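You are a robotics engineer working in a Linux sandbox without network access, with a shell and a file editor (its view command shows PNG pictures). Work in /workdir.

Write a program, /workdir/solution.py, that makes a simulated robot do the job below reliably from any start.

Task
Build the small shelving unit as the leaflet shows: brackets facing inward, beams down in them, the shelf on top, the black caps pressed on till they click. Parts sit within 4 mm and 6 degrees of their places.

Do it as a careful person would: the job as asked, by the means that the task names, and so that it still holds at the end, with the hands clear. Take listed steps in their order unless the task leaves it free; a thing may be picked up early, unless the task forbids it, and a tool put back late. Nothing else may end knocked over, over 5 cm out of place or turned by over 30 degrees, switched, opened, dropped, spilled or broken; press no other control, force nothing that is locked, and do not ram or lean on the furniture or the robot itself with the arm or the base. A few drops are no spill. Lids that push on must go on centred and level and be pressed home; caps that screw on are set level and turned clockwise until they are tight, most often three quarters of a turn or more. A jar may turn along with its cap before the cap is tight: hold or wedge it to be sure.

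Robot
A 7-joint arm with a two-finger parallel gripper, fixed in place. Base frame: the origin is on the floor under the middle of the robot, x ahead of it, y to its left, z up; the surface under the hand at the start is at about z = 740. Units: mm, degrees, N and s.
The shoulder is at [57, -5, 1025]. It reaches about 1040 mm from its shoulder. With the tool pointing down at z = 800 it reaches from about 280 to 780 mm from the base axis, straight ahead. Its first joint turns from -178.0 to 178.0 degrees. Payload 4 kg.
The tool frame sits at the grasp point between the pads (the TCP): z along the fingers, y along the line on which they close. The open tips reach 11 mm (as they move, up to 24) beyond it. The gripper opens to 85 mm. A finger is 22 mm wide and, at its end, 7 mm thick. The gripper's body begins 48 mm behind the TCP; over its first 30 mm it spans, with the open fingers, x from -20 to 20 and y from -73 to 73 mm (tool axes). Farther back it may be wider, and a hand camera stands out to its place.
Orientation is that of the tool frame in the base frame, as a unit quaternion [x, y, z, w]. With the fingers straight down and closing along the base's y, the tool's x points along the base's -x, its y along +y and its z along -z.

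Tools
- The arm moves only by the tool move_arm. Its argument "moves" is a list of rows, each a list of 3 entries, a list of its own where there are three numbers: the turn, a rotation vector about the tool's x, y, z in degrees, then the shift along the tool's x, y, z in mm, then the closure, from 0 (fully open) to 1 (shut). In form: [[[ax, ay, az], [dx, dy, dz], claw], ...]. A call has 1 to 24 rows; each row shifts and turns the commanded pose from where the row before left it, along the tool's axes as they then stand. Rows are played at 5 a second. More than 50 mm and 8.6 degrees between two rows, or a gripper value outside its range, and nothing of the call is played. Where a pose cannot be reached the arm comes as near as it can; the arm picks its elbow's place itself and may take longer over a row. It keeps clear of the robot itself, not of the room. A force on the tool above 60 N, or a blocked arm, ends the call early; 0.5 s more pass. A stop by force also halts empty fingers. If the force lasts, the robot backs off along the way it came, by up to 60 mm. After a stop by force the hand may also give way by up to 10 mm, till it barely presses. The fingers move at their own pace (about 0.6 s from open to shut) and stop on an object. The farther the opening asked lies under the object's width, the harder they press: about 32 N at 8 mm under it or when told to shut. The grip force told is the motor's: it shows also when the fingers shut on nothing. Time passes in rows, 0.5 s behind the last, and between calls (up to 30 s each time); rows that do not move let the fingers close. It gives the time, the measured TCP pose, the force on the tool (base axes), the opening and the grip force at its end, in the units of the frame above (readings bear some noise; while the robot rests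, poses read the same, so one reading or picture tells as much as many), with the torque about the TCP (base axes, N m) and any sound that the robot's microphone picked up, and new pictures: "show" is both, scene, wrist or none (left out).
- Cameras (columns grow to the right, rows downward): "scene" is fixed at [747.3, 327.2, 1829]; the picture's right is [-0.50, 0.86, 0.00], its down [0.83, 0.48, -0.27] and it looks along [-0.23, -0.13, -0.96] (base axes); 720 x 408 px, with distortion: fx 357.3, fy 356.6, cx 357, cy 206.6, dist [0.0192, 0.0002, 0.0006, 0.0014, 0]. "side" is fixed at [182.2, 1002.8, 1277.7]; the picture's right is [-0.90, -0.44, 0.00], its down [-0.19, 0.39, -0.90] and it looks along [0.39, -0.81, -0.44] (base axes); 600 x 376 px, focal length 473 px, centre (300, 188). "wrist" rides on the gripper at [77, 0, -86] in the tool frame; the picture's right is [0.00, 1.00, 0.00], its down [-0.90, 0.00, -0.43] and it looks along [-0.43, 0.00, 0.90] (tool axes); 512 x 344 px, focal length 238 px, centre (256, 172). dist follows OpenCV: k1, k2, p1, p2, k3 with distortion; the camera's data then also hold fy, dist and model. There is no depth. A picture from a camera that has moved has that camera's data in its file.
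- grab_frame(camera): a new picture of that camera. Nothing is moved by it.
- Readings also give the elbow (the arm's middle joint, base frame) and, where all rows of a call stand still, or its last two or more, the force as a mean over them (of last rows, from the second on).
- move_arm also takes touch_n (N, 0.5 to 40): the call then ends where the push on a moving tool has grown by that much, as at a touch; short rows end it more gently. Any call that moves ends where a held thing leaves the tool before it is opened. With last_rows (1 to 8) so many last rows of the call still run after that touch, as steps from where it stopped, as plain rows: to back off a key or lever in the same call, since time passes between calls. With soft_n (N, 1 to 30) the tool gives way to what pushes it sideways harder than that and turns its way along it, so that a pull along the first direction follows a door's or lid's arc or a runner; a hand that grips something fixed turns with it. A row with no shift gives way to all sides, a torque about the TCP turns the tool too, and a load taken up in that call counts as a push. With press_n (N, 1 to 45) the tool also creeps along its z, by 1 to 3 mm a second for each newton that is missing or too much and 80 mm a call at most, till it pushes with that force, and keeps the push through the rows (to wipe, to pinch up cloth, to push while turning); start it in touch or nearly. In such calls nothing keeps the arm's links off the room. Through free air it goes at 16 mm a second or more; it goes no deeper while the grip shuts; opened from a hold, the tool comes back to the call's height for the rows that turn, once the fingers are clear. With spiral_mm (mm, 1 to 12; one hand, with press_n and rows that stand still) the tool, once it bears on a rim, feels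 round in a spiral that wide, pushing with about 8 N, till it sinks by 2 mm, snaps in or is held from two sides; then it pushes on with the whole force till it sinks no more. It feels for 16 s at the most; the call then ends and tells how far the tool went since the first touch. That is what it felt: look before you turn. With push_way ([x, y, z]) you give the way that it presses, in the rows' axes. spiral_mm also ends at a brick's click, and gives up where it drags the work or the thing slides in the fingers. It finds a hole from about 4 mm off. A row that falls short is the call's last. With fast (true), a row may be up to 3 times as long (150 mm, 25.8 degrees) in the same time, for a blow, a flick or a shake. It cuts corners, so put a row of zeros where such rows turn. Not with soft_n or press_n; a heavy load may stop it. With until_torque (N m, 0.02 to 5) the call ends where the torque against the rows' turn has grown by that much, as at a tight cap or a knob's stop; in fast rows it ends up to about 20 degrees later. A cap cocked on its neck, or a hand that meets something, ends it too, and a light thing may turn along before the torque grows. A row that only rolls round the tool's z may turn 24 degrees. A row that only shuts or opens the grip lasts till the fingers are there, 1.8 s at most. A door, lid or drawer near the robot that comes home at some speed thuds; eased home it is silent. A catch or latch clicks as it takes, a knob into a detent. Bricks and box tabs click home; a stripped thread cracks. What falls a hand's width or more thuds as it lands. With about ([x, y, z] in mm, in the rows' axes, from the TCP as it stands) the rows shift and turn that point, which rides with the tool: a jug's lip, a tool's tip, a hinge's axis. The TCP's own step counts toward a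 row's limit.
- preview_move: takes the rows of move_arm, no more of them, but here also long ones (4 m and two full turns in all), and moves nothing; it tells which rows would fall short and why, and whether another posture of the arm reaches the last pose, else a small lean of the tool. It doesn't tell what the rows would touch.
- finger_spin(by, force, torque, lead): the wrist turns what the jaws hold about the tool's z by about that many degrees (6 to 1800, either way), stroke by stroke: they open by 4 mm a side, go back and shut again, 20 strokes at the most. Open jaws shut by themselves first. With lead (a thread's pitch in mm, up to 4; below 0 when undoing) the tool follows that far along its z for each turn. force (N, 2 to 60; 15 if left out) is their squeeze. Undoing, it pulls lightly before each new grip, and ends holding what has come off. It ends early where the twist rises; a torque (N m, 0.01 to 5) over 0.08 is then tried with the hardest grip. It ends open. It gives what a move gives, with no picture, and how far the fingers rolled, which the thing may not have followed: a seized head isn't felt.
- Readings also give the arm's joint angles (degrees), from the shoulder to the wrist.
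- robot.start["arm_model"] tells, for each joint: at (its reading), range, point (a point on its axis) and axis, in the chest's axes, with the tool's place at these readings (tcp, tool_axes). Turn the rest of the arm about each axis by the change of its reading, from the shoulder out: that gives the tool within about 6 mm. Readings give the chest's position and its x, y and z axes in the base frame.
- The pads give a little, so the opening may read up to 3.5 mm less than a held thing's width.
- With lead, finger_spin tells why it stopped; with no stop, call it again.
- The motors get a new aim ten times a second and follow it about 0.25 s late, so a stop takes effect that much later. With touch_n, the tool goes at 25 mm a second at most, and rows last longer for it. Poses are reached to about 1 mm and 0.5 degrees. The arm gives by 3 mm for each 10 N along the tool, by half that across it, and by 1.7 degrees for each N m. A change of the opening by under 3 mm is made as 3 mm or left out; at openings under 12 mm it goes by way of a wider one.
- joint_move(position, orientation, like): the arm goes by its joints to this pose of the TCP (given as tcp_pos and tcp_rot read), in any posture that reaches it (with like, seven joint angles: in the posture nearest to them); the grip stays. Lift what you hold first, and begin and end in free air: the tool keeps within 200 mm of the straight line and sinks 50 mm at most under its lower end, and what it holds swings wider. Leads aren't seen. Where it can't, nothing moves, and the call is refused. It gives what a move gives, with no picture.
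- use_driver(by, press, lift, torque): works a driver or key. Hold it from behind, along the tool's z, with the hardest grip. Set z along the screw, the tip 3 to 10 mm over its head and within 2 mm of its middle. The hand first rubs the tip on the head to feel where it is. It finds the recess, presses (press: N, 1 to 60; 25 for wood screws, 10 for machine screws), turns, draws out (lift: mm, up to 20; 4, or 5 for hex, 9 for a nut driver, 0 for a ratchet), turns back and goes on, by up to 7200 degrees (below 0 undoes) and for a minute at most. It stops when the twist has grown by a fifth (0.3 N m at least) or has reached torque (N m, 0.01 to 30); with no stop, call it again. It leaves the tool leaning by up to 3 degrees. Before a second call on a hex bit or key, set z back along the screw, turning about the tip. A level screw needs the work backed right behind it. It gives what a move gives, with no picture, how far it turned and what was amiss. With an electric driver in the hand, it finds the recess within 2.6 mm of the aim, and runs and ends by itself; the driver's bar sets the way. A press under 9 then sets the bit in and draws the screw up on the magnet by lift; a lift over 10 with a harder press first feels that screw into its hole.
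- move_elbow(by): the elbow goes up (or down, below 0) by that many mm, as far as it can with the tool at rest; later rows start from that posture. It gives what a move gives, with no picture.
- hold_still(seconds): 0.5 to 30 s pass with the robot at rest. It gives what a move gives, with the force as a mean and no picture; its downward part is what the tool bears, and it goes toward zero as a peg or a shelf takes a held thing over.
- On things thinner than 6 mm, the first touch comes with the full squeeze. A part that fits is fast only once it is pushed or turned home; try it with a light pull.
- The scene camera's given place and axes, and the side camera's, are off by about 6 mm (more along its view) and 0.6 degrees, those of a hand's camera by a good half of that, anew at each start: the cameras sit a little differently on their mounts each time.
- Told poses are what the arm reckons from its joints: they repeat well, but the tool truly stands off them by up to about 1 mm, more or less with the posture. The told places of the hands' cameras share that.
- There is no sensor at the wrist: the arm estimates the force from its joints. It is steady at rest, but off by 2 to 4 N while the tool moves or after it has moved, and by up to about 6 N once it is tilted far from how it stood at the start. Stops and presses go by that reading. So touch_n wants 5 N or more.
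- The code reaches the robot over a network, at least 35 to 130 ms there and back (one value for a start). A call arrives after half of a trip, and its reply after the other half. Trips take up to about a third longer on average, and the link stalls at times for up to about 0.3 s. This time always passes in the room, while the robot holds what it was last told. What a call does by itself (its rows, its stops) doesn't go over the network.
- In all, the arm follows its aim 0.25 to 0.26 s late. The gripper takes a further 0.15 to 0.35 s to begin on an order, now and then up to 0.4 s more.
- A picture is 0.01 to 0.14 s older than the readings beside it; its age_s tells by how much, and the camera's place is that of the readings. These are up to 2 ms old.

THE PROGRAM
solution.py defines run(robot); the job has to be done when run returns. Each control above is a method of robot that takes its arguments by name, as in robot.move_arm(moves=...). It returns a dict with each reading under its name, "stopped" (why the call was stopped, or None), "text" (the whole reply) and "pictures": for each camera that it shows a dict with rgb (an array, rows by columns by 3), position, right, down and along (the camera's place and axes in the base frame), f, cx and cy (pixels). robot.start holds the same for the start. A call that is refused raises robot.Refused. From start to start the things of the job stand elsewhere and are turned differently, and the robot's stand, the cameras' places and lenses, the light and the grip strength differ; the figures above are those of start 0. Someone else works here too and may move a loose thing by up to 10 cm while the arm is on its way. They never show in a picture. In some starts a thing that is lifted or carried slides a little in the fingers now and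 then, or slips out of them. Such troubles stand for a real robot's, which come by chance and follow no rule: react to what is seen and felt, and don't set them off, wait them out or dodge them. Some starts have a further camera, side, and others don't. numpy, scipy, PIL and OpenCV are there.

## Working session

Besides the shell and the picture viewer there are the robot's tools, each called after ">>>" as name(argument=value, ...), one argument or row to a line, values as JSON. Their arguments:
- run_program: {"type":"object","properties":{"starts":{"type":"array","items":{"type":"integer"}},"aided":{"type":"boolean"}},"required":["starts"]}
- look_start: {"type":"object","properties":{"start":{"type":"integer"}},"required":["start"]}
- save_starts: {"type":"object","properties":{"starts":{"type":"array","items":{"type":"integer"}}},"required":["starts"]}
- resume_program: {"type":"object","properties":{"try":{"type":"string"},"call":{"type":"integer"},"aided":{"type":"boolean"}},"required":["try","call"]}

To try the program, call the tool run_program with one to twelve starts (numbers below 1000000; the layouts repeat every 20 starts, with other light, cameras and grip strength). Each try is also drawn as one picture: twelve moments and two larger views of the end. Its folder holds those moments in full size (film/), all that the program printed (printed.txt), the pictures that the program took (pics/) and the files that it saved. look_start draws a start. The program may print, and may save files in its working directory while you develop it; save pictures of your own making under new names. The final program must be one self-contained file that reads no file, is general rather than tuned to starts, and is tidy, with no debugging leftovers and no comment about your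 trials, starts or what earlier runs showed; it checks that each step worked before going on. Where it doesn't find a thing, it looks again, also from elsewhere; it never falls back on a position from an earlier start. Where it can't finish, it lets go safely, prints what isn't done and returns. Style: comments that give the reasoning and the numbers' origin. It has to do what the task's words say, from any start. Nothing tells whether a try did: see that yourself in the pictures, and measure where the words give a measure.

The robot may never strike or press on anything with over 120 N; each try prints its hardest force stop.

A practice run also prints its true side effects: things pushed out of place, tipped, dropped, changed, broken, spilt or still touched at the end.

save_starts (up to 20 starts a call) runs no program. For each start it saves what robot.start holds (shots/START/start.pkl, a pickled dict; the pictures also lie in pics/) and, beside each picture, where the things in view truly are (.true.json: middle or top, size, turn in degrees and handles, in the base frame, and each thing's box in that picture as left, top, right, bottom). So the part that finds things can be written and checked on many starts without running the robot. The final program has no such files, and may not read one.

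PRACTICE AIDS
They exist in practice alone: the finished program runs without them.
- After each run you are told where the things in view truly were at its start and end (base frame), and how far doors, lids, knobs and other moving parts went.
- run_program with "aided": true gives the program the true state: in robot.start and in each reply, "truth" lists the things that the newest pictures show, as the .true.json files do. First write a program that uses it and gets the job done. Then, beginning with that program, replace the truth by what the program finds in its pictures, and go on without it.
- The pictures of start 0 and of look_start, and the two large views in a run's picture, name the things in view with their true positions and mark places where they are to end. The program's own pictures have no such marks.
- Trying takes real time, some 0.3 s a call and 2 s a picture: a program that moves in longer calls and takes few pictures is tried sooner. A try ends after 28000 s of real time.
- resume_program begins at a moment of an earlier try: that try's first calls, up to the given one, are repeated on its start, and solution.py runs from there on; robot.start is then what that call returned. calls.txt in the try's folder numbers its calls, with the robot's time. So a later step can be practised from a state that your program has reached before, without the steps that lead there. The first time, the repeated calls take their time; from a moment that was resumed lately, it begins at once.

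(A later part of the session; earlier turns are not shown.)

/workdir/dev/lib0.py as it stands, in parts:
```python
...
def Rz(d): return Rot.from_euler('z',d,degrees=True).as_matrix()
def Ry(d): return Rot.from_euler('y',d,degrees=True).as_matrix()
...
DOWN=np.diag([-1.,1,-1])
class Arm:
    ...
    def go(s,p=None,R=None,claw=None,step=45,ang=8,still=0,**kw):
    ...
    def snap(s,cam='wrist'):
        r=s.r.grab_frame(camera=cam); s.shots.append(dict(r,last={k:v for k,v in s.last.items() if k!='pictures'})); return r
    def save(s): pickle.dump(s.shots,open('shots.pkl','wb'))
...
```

View /workdir/v/a.png

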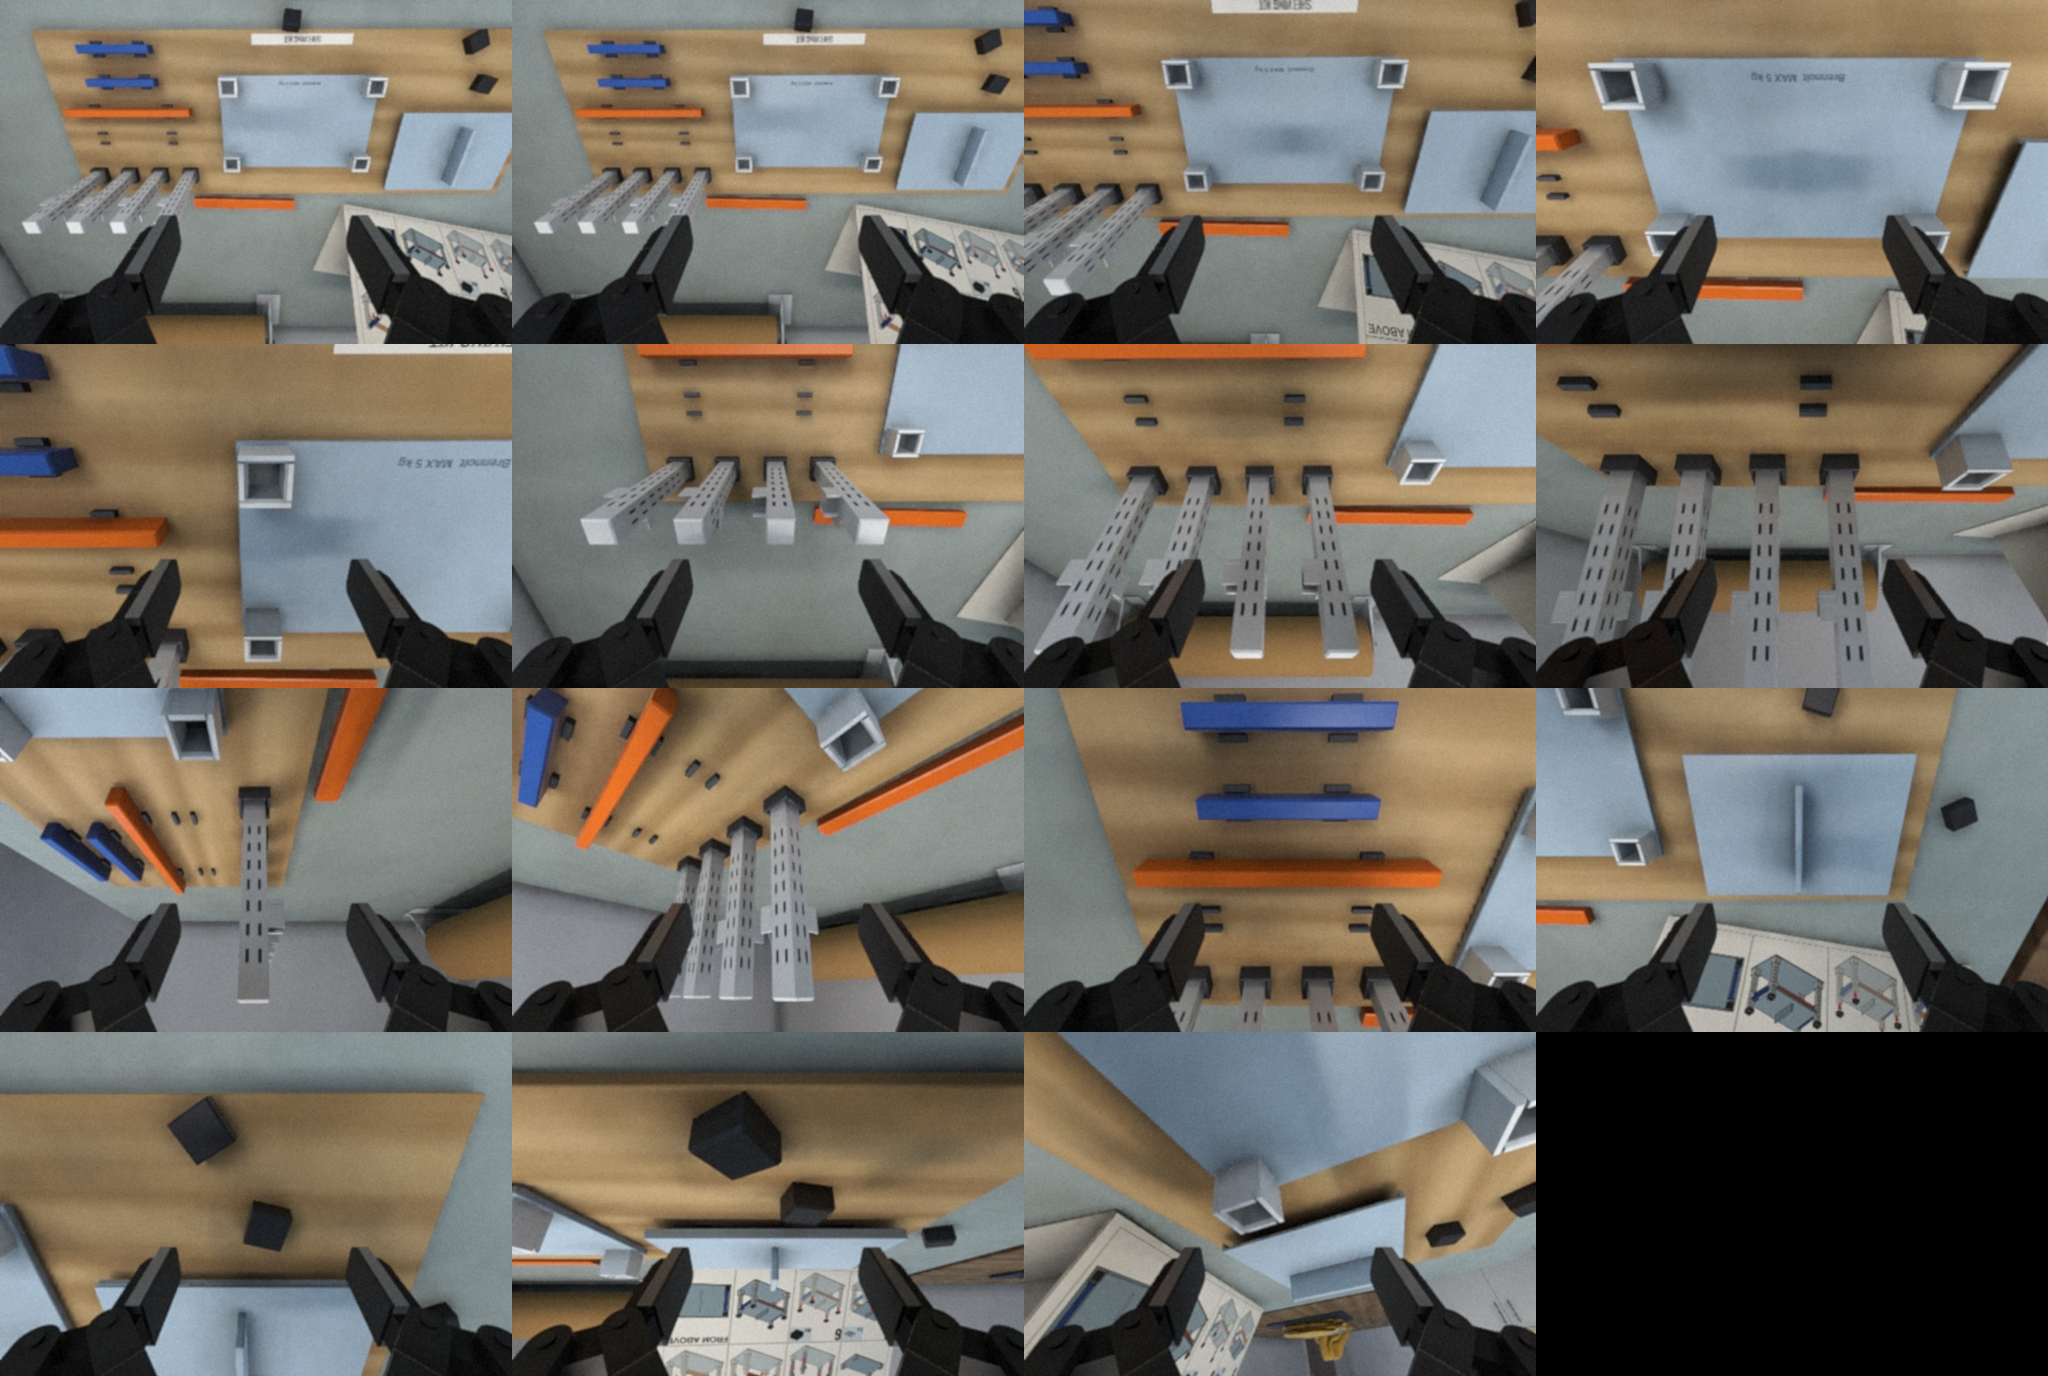

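```bash
cd /workdir; cat dev/lib0.py > solution.py; cat >> solution.py <<'EOF'
def run(robot):
    a=Arm(robot)
    B=np.array([413,10,0.])
    a.go(B+[0,0,1000],DOWN)
    a.go(B+[0,0,900],DOWN); a.snap()
    a.go(B+[0,0,900],Rz(90)@DOWN); a.snap()
    a.go(B+[0,0,900],Rz(180)@DOWN); a.snap()
    a.go(B+[0,-200,1000],Rz(180)@DOWN)
    a.go(B+[80,-218,930],Rz(180)@DOWN); a.snap()
    a.go(B+[150,-218,900],Rz(180)@DOWN@Ry(-15)); a.snap()
    a.go(B+[100,-300,1000],Rz(135)@DOWN)
    a.go(B+[125,-395,890],Rz(135)@DOWN@Ry(-10)); a.snap()
    a.go(B+[95,-385,880],Rz(90)@DOWN@Ry(-20)); a.snap()
    a.go(B+[95,-385,950],Rz(90)@DOWN); 
    a.go(B+[95,-310,930],Rz(90)@DOWN); a.snap()
    a.go(B+[95,-358,930],Rz(90)@DOWN); a.snap()
    a.go(B+[95,-358,1000],Rz(0)@DOWN)
    a.go(B+[95,-358,940],Rz(0)@DOWN); a.snap()
    a.go(B+[50,270,950],DOWN)
    a.go(B+[50,400,850],Rz(-90)@DOWN@Ry(-20))
    a.go(B+[50,400,790],Rz(-90)@DOWN@Ry(-55)); a.snap()
    a.go(B+[50,400,950],DOWN)
    a.go(B+[250,200,1000],DOWN@Ry(-35)); a.snap()
    a.save()
EOF
```

```text
(no output)
```

>>> run_program(
  starts=[1],
)

```text
start 1: the program ran to its end; ended at 42 s after 32 calls; force stops 0; side effects: none; picture: runs/004_start1/film.png
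truly, at the start (base frame, mm): shelving post middle [514.0, -186.0, 829.0], turned -90.0 degrees; shelving post middle [514.0, -242.0, 829.0], turned -90.0 degrees; shelving post middle [514.0, -298.0, 829.0], turned -90.0 degrees; shelving post middle [514.0, -354.0, 829.0], turned -90.0 degrees; long beam middle [438.0, -265.0, 760.0], turned -90.0 degrees; long beam middle [391.0, -265.0, 760.0], turned -90.0 degrees; short beam middle [304.0, -191.0, 760.0], turned -133.0 degrees; short beam middle [472.0, -317.0, 760.0], turned 92.0 degrees; steel shelf middle [463.0, 280.0, 776.0], turned -90.0 degrees; post cap middle [323.0, 379.0, 757.0], turned 61.0 degrees; post cap middle [339.0, 322.0, 757.0], turned -131.0 degrees; post cap middle [286.0, 210.0, 757.0], turned -8.0 degrees; post cap middle [285.0, 53.0, 757.0], turned -158.0 degrees; shelving base middle [413.0, 10.0, 766.0], turned -90.0 degrees; shelving kit board middle [413.0, 10.0, 751.0], turned -90.0 degrees
truly, at the end (base frame, mm): shelving post middle [514.0, -186.0, 829.0], turned -90.0 degrees; shelving post middle [514.0, -242.0, 829.0], turned -90.0 degrees; shelving post middle [514.0, -298.0, 829.0], turned -90.0 degrees; shelving post middle [514.0, -354.0, 829.0], turned -90.0 degrees; long beam middle [438.0, -265.0, 760.0], turned -90.0 degrees; long beam middle [391.0, -265.0, 760.0], turned -90.0 degrees; short beam middle [304.0, -191.0, 760.0], turned -133.0 degrees; short beam middle [472.0, -317.0, 760.0], turned 92.0 degrees; steel shelf middle [463.0, 280.0, 776.0], turned -90.0 degrees; post cap middle [323.0, 379.0, 757.0], turned 61.0 degrees; post cap middle [339.0, 322.0, 757.0], turned -131.0 degrees; post cap middle [286.0, 210.0, 757.0], turned -8.0 degrees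; post cap middle [285.0, 53.0, 757.0], turned -158.0 degrees; shelving leaflet middle [737.0, 244.0, 873.0], turned -80.0 degrees; shelving base middle [413.0, 10.0, 766.0], turned -90.0 degrees; shelving kit board middle [413.0, 10.0, 751.0], turned -90.0 degrees
.23  0.    0.34] t 8.9 F [-0.7, 1.3, 0.5] w 85.1 0.1 q [-7.0, 17.9, -10.9, 116.0, 4.8, 46.5, -6.3] 
go [ 413. -190. 1000.] err [-0.1  1.1  0.2] [-0.11  0.    0.23] t 11.3 F [-1.1, 1.5, 1.1] w 85.1 0.1 q [-30.8, 15.3, -3.3, 97.4, 1.1, 67.3, 27.4] 
go [ 493. -208.  930.] err [-0.7  0.5  0.8] [-0.11  0.    0.23] t 13.2 F [-1.6, 1.2, 1.1] w 85.1 0.1 q [-29.2, 29.3, -5.3, 89.8, 3.1, 61.0, 23.2] 
go [ 563. -208.  900.] err [-0.4  0.6  0.7] [-0.11  0.17  0.01] t 14.6 F [-1.7, 0.9, -0.6] w 85.1 0.0 q [-20.6, 49.7, -2.2, 58.5, 6.6, 86.2, 17.7] 
go [ 513. -290. 1000.] err [ 0.   0.3 -0.5] [ 0.26  0.02 -0.03] t 17.2 F [-1.4, 1.1, 0.5] w 85.1 0.0 q [-29.2, 33.3, 6.7, 69.1, -3.9, 78.0, -9.5] 
go [ 538. -385.  890.] err [-0.5  0.3 -0.4] [-0.07 -0.03 -0.1 ] t 18.7 F [-1.2, 1.7, 0.8] w 85.1 0.1 q [-37.4, 58.0, 6.7, 41.8, -6.3, 90.4, -3.2] 
go [ 508. -375.  880.] err [0.  0.3 0.2] [ 0.11 -0.25  0.04] t 20.7 F [-0.7, 1.1, 1.0] w 85.1 0.0 q [-43.8, 57.1, 9.5, 48.4, -20.8, 90.8, -37.3] 
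go [ 508. -375.  950.] err [-0.8  0.4 -0.9] [-0.   -0.16 -0.16] t 21.9 F [-0.4, 1.8, -0.1] w 85.1 0.0 q [-32.3, 41.8, 16.2, 63.9, -11.2, 75.6, -42.8] 
go [ 508. -300.  930.] err [-0.8  0.2 -0.3] [-0.32 -0.16 -0.16] t 22.9 F [-1.2, 1.3, 0.3] w 85.1 0.0 q [-24.7, 36.5, 16.2, 77.7, -10.3, 66.9, -48.2] 
go [ 508. -348.  930.] err [-0.1  0.4 -0.7] [ 0.08 -0.08 -0.16] t 23.9 F [-1.3, 2.0, 0.1] w 85.1 0.1 q [-29.6, 40.4, 16.2, 70.4, -11.2, 70.6, -44.3] 
go [ 508. -348. 1000.] err [-0.5  0.  -0.3] [-0.23 -0.11  0.  ] t 27.6 F [-0.6, 0.8, -0.2] w 85.1 0.0 q [-19.8, 40.2, 38.4, 62.8, -23.8, 84.0, -126.4] 
go [ 508. -348.  940.] err [-0.3  0.  -0.9] [-0.11 -0.11  0.  ] t 28.6 F [-1.0, 1.2, 1.0] w 85.1 0.1 q [-19.2, 42.7, 37.5, 70.0, -25.3, 75.1, -124.6] 
go [463. 280. 950.] err [-0.9  2.2 -0.5] [-0.46 -0.34  0.11] t 32.0 F [-1.1, 1.7, 1.3] w 85.1 0.0 q [75.3, 47.7, 77.5, 87.2, -46.2, 82.4, -175.9] 
go [463. 410. 850.] err [  -1.  -109.5   82.8] [13.22 12.96 75.03] t 33.6 F [-0.8, 1.0, 0.6] w 85.1 0.1 q [74.2, 80.6, 120.3, 86.9, -78.9, 117.3, -175.5] 
go [463. 410. 790.] err [ -13.4 -108.9  104.3] [23.49 21.17 73.65] t 35.1 F [0.0, 1.5, 0.2] w 85.1 0.1 q [84.3, 100.5, 137.1, 105.9, -87.8, 112.3, -175.5] 
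go [463. 410. 950.] err [  60.4 -122.3   76.1] [22.04 18.34 68.7 ] t 39.0 F [-1.8, 1.4, 0.0] w 85.1 0.1 q [28.1, 53.1, 20.8, 33.4, -32.3, 117.6, -131.2] 
go [ 663.  210. 1000.] err [-77.6 107.8  12.4] [ 5.61 40.44 73.69] t 41.5 F [-1.4, 2.0, 0.9] w 85.1 0.1 q [18.2, 65.9, -29.7, 9.4, 2.1, 118.4, -144.7]
```

```bash
cd /workdir; cat > dev/mont.py <<'EOF'
import sys,cv2,numpy as np
def mont(ims,cols,out,scale=1):
    ims=[cv2.resize(i,None,fx=scale,fy=scale,interpolation=cv2.INTER_CUBIC if scale>1 else cv2.INTER_AREA) if scale!=1 else i for i in ims]
    h=max(i.shape[0] for i in ims); w=max(i.shape[1] for i in ims)
    ims=[cv2.copyMakeBorder(i,0,h-i.shape[0],0,w-i.shape[1],cv2.BORDER_CONSTANT) for i in ims]
    while len(ims)%cols: ims.append(ims[0]*0)
    cv2.imwrite(out,np.vstack([np.hstack(ims[k:k+cols]) for k in range(0,len(ims),cols)]))
if __name__=='__main__':
    ims=[]
    for f in sys.argv[4:]:
        im=cv2.imread(f); cv2.putText(im,f.split('/')[-1][:-4],(3,12),0,.4,(0,255,255),1); ims.append(im)
    mont(ims,int(sys.argv[2]),sys.argv[1],float(sys.argv[3]))
EOF
python3 dev/mont.py v/a.png 3 1.2 $(ls runs/004_start1/pics/*wrist.png | sed -n 2,11p); head -4 runs/004_start1/printed.txt
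```

```text
go [ 413.   10. 1000.] err [-0.7  0.4 -0.1] [-0.11  0.    0.  ] t 1.7 F [-1.4, 1.5, 0.5] w 85.1 0.1 q [26.7, 9.3, 29.4, 106.3, -4.9, 65.7, -175.6] 
go [413.  10. 900.] err [-0.2 -0.4 -0.4] [0.   0.11 0.  ] t 2.8 F [0.3, 1.8, 0.4] w 85.1 0.0 q [23.3, 18.3, 27.8, 117.0, -11.4, 47.4, -168.9] 
go [413.  10. 900.] err [-0.3  0.1 -0.3] [-0.08  0.24  0.  ] t 5.9 F [-0.7, 1.2, 0.5] w 85.1 0.0 q [8.2, 17.4, 8.3, 116.4, -3.3, 46.6, -87.9] 
go [413.  10. 900.] err [-0.6  0.5  0. ] [-0.23  0.    0.34] t 8.9 F [-0.7, 1.3, 0.5] w 85.1 0.1 q [-7.0, 17.9, -10.9, 116.0, 4.8, 46.5, -6.3] 
```

View /workdir/v/a.png

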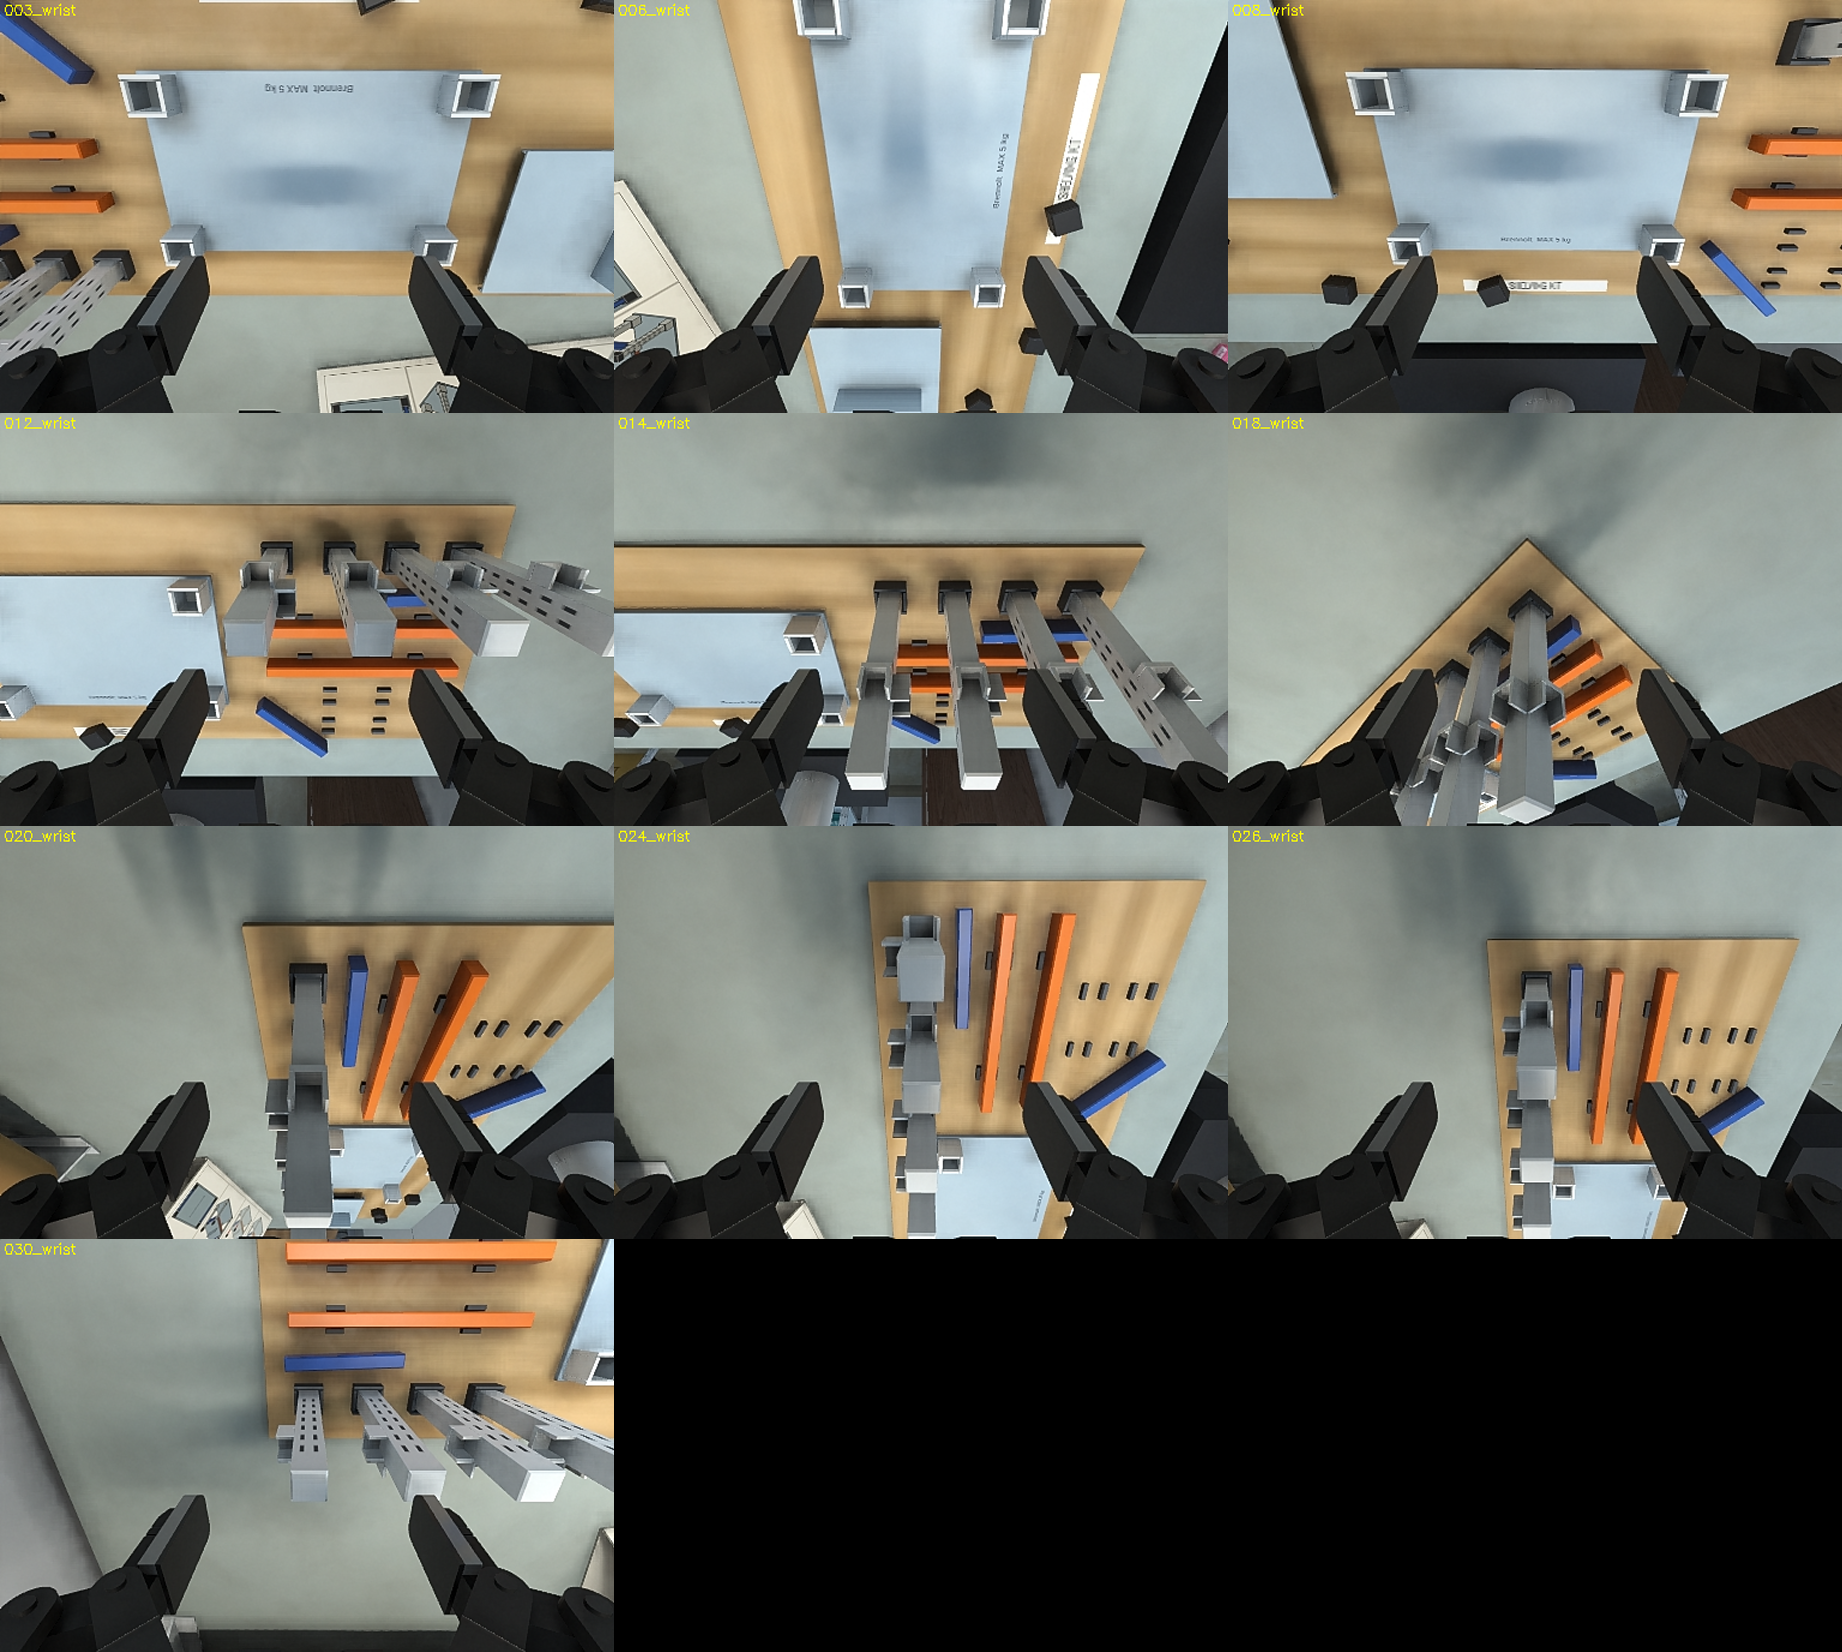

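```bash
cd /workdir; cat > dev/meas.py <<'EOF'
import numpy as np, cv2, pickle, itertools
from scipy.spatial.transform import Rotation as Rot
from scipy.optimize import least_squares
from scipy.ndimage import map_coordinates, gaussian_filter1d
def load(run):
    out=[]
    for s in pickle.load(open(run+'/shots.pkl','rb')):
        p=s['pictures']['wrist']
        out.append(dict(rgb=p['rgb'],C=np.array(p['position']),A=np.array([p['right'],p['down'],p['along']]),f=p['f'],c=np.array([p['cx'],p['cy']])-.5,last=s['last'],truth=s.get('truth')))
    return out
def cam(v,he):
    A=Rot.from_rotvec(np.array(he[3:6]),degrees=True).as_matrix()@v['A']; return v['C']+v['A'].T@he[:3],A
def proj(v,he,P):
    C,A=cam(v,he); q=(P-C)@A.T; return q[...,:2]/q[...,2:]*v['f']+v['c']
def box_edges(lo,hi):
    E=[]
    for ax in range(3):
        o=[a for a in range(3) if a!=ax]
        for s in itertools.product((0,1),repeat=2):
            p=np.array(lo,float)
            for a,k in zip(o,s): p[a]=(lo,hi)[k][a]
            q=p.copy(); q[ax]=hi[ax]; E.append((p,q))
    return E
def hidden(C,P,boxes,eps=.25):
    D=P-C; h=np.zeros(len(P),bool)
    for lo,hi in boxes:
        with np.errstate(all='ignore'):
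            a=(np.array(lo)+eps-C)/D; b=(np.array(hi)-eps-C)/D
        t0=np.minimum(a,b).max(1); t1=np.maximum(a,b).min(1)
        h|=(t0<t1)&(t0<1)&(t1>0)
    return h
FM=np.zeros((344,512),np.uint8)
cv2.fillPoly(FM,[np.array([[0,280],[100,265],[150,205],[190,205],[190,260],[160,344],[0,344]]),np.array([[512,280],[420,265],[370,205],[332,205],[332,260],[360,344],[512,344]])],1)
def fit(views,model,x0,free,radii=(8,5,3,2,2),verbose=True,prior=None):
    x=dict(x0); names=list(free)
    HE=['h0','h1','h2','h3','h4','h5']
    for r in radii:
        E,B=model(x); E=np.array(E); he=np.array([x[k] for k in HE]); obs=[]
        for v in views:
            C,A=cam(v,he); uv=proj(v,he,E); L=np.linalg.norm(uv[:,1]-uv[:,0],axis=1)
            ok=((E-C)@A[2]).min(1)>20
            idx=[];t=[]
            for i in np.where(ok&(L>7))[0]:
                n=int(min(L[i]/3,40)); idx+=[i]*n; t+=list(np.linspace(2.5/L[i],1-2.5/L[i],n))
            idx=np.array(idx,int);t=np.array(t)
            P=E[idx,0]+(E[idx,1]-E[idx,0])*t[:,None]; p=proj(v,he,P)
            T=(uv[idx,1]-uv[idx,0])/L[idx,None]; N=np.c_[-T[:,1],T[:,0]]
            k=~hidden(C,P,B)&(p[:,0]>8)&(p[:,0]<504)&(p[:,1]>8)&(p[:,1]<336)
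            k[k]=FM[p[k,1].astype(int),p[k,0].astype(int)]==0
            idx,t,p,T,N=idx[k],t[k],p[k],T[k],N[k]
            s=np.arange(-r-1.5,r+1.51,.25)
            pr=0
            for d in(-1,0,1):
                q=p[:,None]+N[:,None]*s[None,:,None]+T[:,None]*d
                pr=pr+np.stack([map_coordinates(v['rgb'][...,c].astype(float),[q[...,1],q[...,0]],order=1,mode='nearest') for c in range(3)],-1)/3
            if len(p)==0: obs.append((idx,t,p,N,np.zeros(0))); continue
            g=np.linalg.norm(gaussian_filter1d(pr,2.5,axis=1,order=1),axis=2)*4
            pk=(g[:,1:-1]>g[:,:-2])&(g[:,1:-1]>=g[:,2:])&(np.abs(s[1:-1])<=r)
            sc=g[:,1:-1]*pk*np.exp(-.5*(s[1:-1]/(r*.7))**2); j=sc.argmax(1)+1; a=np.arange(len(j))
            o=s[j]+.25*.5*(g[a,j-1]-g[a,j+1])/(g[a,j-1]-2*g[a,j]+g[a,j+1]-1e-9)
            k=(sc.max(1)>0)&(g[a,j]>8)
            obs.append((idx[k],t[k],(p+N*o[:,None])[k],N[k],np.minimum(g[a,j][k]/25,1)))
        def res(z):
            y=dict(x,**dict(zip(names,z))); E=np.array(model(y)[0]); he=np.array([y[k] for k in HE]); o=[]
            for v,(idx,t,q,N,w) in zip(views,obs):
                o.append(w*((proj(v,he,E[idx,0]+(E[idx,1]-E[idx,0])*t[:,None])-q)*N).sum(1))
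            o.append([(y[k]-x0[k])*.05 for k in names])
            return np.concatenate(o)
        s=least_squares(res,[x[k] for k in names],loss='cauchy',f_scale=max(.5,r/4),diff_step=None)
        x.update(zip(names,s.x))
    if verbose: print('n',len(s.fun),'mad',np.median(np.abs(s.fun)).round(2),{k:round(float(x[k]),2) for k in names})
    return x
def draw(v,model,x,z=3,crop=None):
    he=np.array([x['h%d'%k] for k in range(6)]); E,B=model(x); C,A=cam(v,he)
    im=cv2.resize(v['rgb'][...,::-1],None,fx=z,fy=z,interpolation=cv2.INTER_CUBIC)
    for a,b in E:
        P=np.linspace(a,b,int(np.linalg.norm(b-a))+2); P=P[~hidden(C,P,B)&((P-C)@A[2]>10)]
        for p in proj(v,he,P):
            u,w=np.round((p+.5)*z-.5).astype(int)
            if 0<=u<im.shape[1] and 0<=w<im.shape[0]: im[w,u]=(0,0,255)
    if crop: im=im[crop[1]*z:crop[3]*z,crop[0]*z:crop[2]*z]
    return im
def base(x):
    o=np.array([x['X'],x['Y'],x['Z']]); E=[];B=[]
    lo,hi=o+[-x['px'],-x['py'],0],o+[x['px'],x['py'],x['pt']]
    E+=[e for e in box_edges(lo,hi) if e[0][2]==hi[2]]; B.append((lo,hi))
    for sx in(-1,1):
        for sy in(-1,1):
            c=o+[sx*x['sx'],sy*x['sy'],0]; a,b=x['so'],x['si']
            E+=[e for e in box_edges(c+[-a,-a,x['pt']],c+[a,a,34]) if e[1][2]>o[2]+30]
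            E+=[e for e in box_edges(c+[-b,-b,x['pt']],c+[b,b,34]) if e[0][2]>o[2]+30]
            B+=[(c+[-a,-a,0],c+[-b,a,34]),(c+[b,-a,0],c+[a,a,34]),(c+[-a,-a,0],c+[a,-b,34]),(c+[-a,b,0],c+[a,a,34])]
    lo,hi=o+[-x['bx'],-x['by'],-9],o+[x['bx'],x['by'],0]
    E+=[e for e in box_edges(lo,hi) if e[0][2]==hi[2]]
    return E,B
EOF
cat > dev/m1.py <<'EOF'
from meas import *; from mont import mont
x0=dict(X=413,Y=10,Z=749,px=78,py=126,pt=4,sx=63,sy=111,so=14,si=10,bx=140,by=400,**{'h%d'%k:0. for k in range(6)})
HE=['h%d'%k for k in range(6)]
V=load('../runs/004_start1')
x=fit(V[:3],base,x0,HE+['X','Y'],(10,8,5,3))
x=fit(V[:9],base,x,HE+['X','Y','Z','px','py','pt','sx','sy','so','si','bx','by'],(3,2,2,2)); pickle.dump(x,open('x4.pkl','wb'))
a=draw(V[0],base,x,4,(80,40,200,120))
V=load('../runs/003_start0')
x=fit(V[:3],base,dict(x0,X=513,Y=110),HE,(10,8,5,3))
x=fit(V[:12],base,x,HE+['X','Y','Z','px','py','pt','sx','sy','so','si','bx','by'],(3,2,2,2)); pickle.dump(x,open('x3.pkl','wb'))
mont([a,draw(V[3],base,x,4,(200,85,320,165))],2,'../v/a.png',1.5)
EOF
cd dev; time python3 m1.py
```

```text
n 1130 mad 0.77 {'h0': -2.2, 'h1': 2.48, 'h2': 1.29, 'h3': -1.1, 'h4': -0.25, 'h5': -0.11, 'X': 412.69, 'Y': 9.13}
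n 2201 mad 0.16 {'h0': -1.03, 'h1': -0.31, 'h2': 2.08, 'h3': -0.35, 'h4': 0.05, 'h5': -0.05, 'X': 412.75, 'Y': 9.25, 'Z': 747.71, 'px': 77.52, 'py': 125.62, 'pt': 7.49, 'sx': 61.99, 'sy': 110.04, 'so': 13.28, 'si': 10.53, 'bx': 139.28, 'by': 399.21}
n 1191 mad 0.57 {'h0': -2.66, 'h1': -1.78, 'h2': -1.78, 'h3': 0.2, 'h4': 0.3, 'h5': 0.04}
n 2649 mad 0.26 {'h0': -2.66, 'h1': -1.84, 'h2': 0.14, 'h3': 0.23, 'h4': 0.32, 'h5': 0.08, 'X': 513.26, 'Y': 109.88, 'Z': 748.94, 'px': 78.09, 'py': 127.1, 'pt': 5.34, 'sx': 62.14, 'sy': 109.96, 'so': 13.41, 'si': 10.35, 'bx': 139.5, 'by': 399.29}
real	0m2.643s
user	0m3.718s
sys	0m0.141s
```

View /workdir/v/a.png

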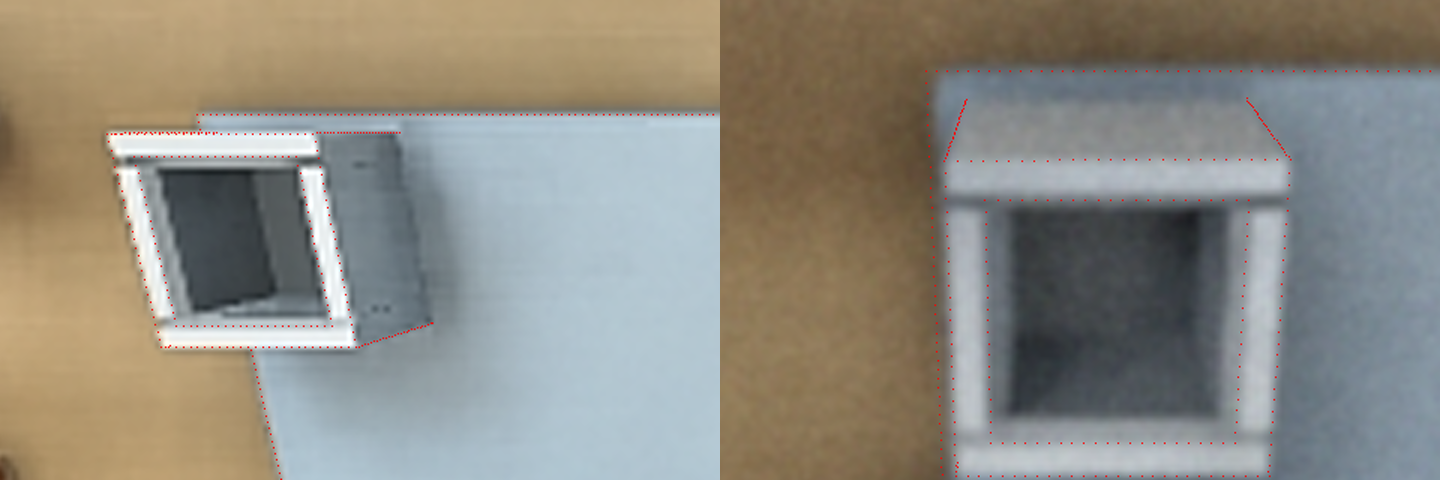

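```bash
cd /workdir/dev; cat > m2.py <<'EOF'
from meas import *; from mont import mont
V=load('../runs/004_start1'); x=pickle.load(open('x4.pkl','rb'))
def post(x):
    E=[];B=[]
    for k in range(4):
        o=np.array([x['X']+x['qx'],x['Y']+x['qy']-x['pitch']*k,x['Z']]); a=x['a']
        E+=box_edges(o+[-a,-a,14],o+[a,a,x['H']]); B.append((o+[-a,-a,0],o+[a,a,x['H']]))
        h=x['ho']; E+=[e for e in box_edges(o+[-h,-h,0],o+[h,h,x['hh']])]; B.append((o+[-h,-h,0],o+[h,h,x['hh']]))
        for d in (0,1):
            for lo,hi in (([a,x['wi'],x['z0']],[x['L'],x['wo'],x['z2']]),([a,-x['wo'],x['z0']],[x['L'],-x['wi'],x['z2']]),([a,-x['wo'],x['z0']],[x['L'],x['wo'],x['z1']])):
                if d: lo,hi=[lo[1],-hi[0],lo[2]],[hi[1],-lo[0],hi[2]]
                E+=box_edges(o+lo,o+hi); B.append((o+lo,o+hi))
    return E,B
x.update(qx=95,qy=-190,pitch=56,a=9,H=160,ho=13,hh=14,wi=7,wo=9,z0=100,z1=103,z2=118,L=20)
x=fit(V[3:10],post,x,['qx','qy','a','H','ho','hh','pitch'],(4,3,2))
x=fit(V[3:10],post,x,['wi','wo','z0','z1','z2','L'],(5,4,3,2,2))
z=6
raw=lambda v,c: cv2.resize(v['rgb'][c[1]:c[3],c[0]:c[2],::-1],None,fx=z,fy=z,interpolation=cv2.INTER_CUBIC)
cs=[(4,(195,195,345,320)),(5,(175,205,325,330))]
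mont([raw(V[i],c) for i,c in cs]+[draw(V[i],post,x,z,c) for i,c in cs],2,'../v/a.png')
EOF
python3 m2.py
```

```text
n 4542 mad 0.28 {'qx': 95.05, 'qy': -189.76, 'a': 8.95, 'H': 158.67, 'ho': 13.7, 'hh': 13.96, 'pitch': 55.96}
n 4631 mad 0.26 {'wi': 7.29, 'wo': 8.97, 'z0': 100.3, 'z1': 104.21, 'z2': 119.07, 'L': 20.02}
```

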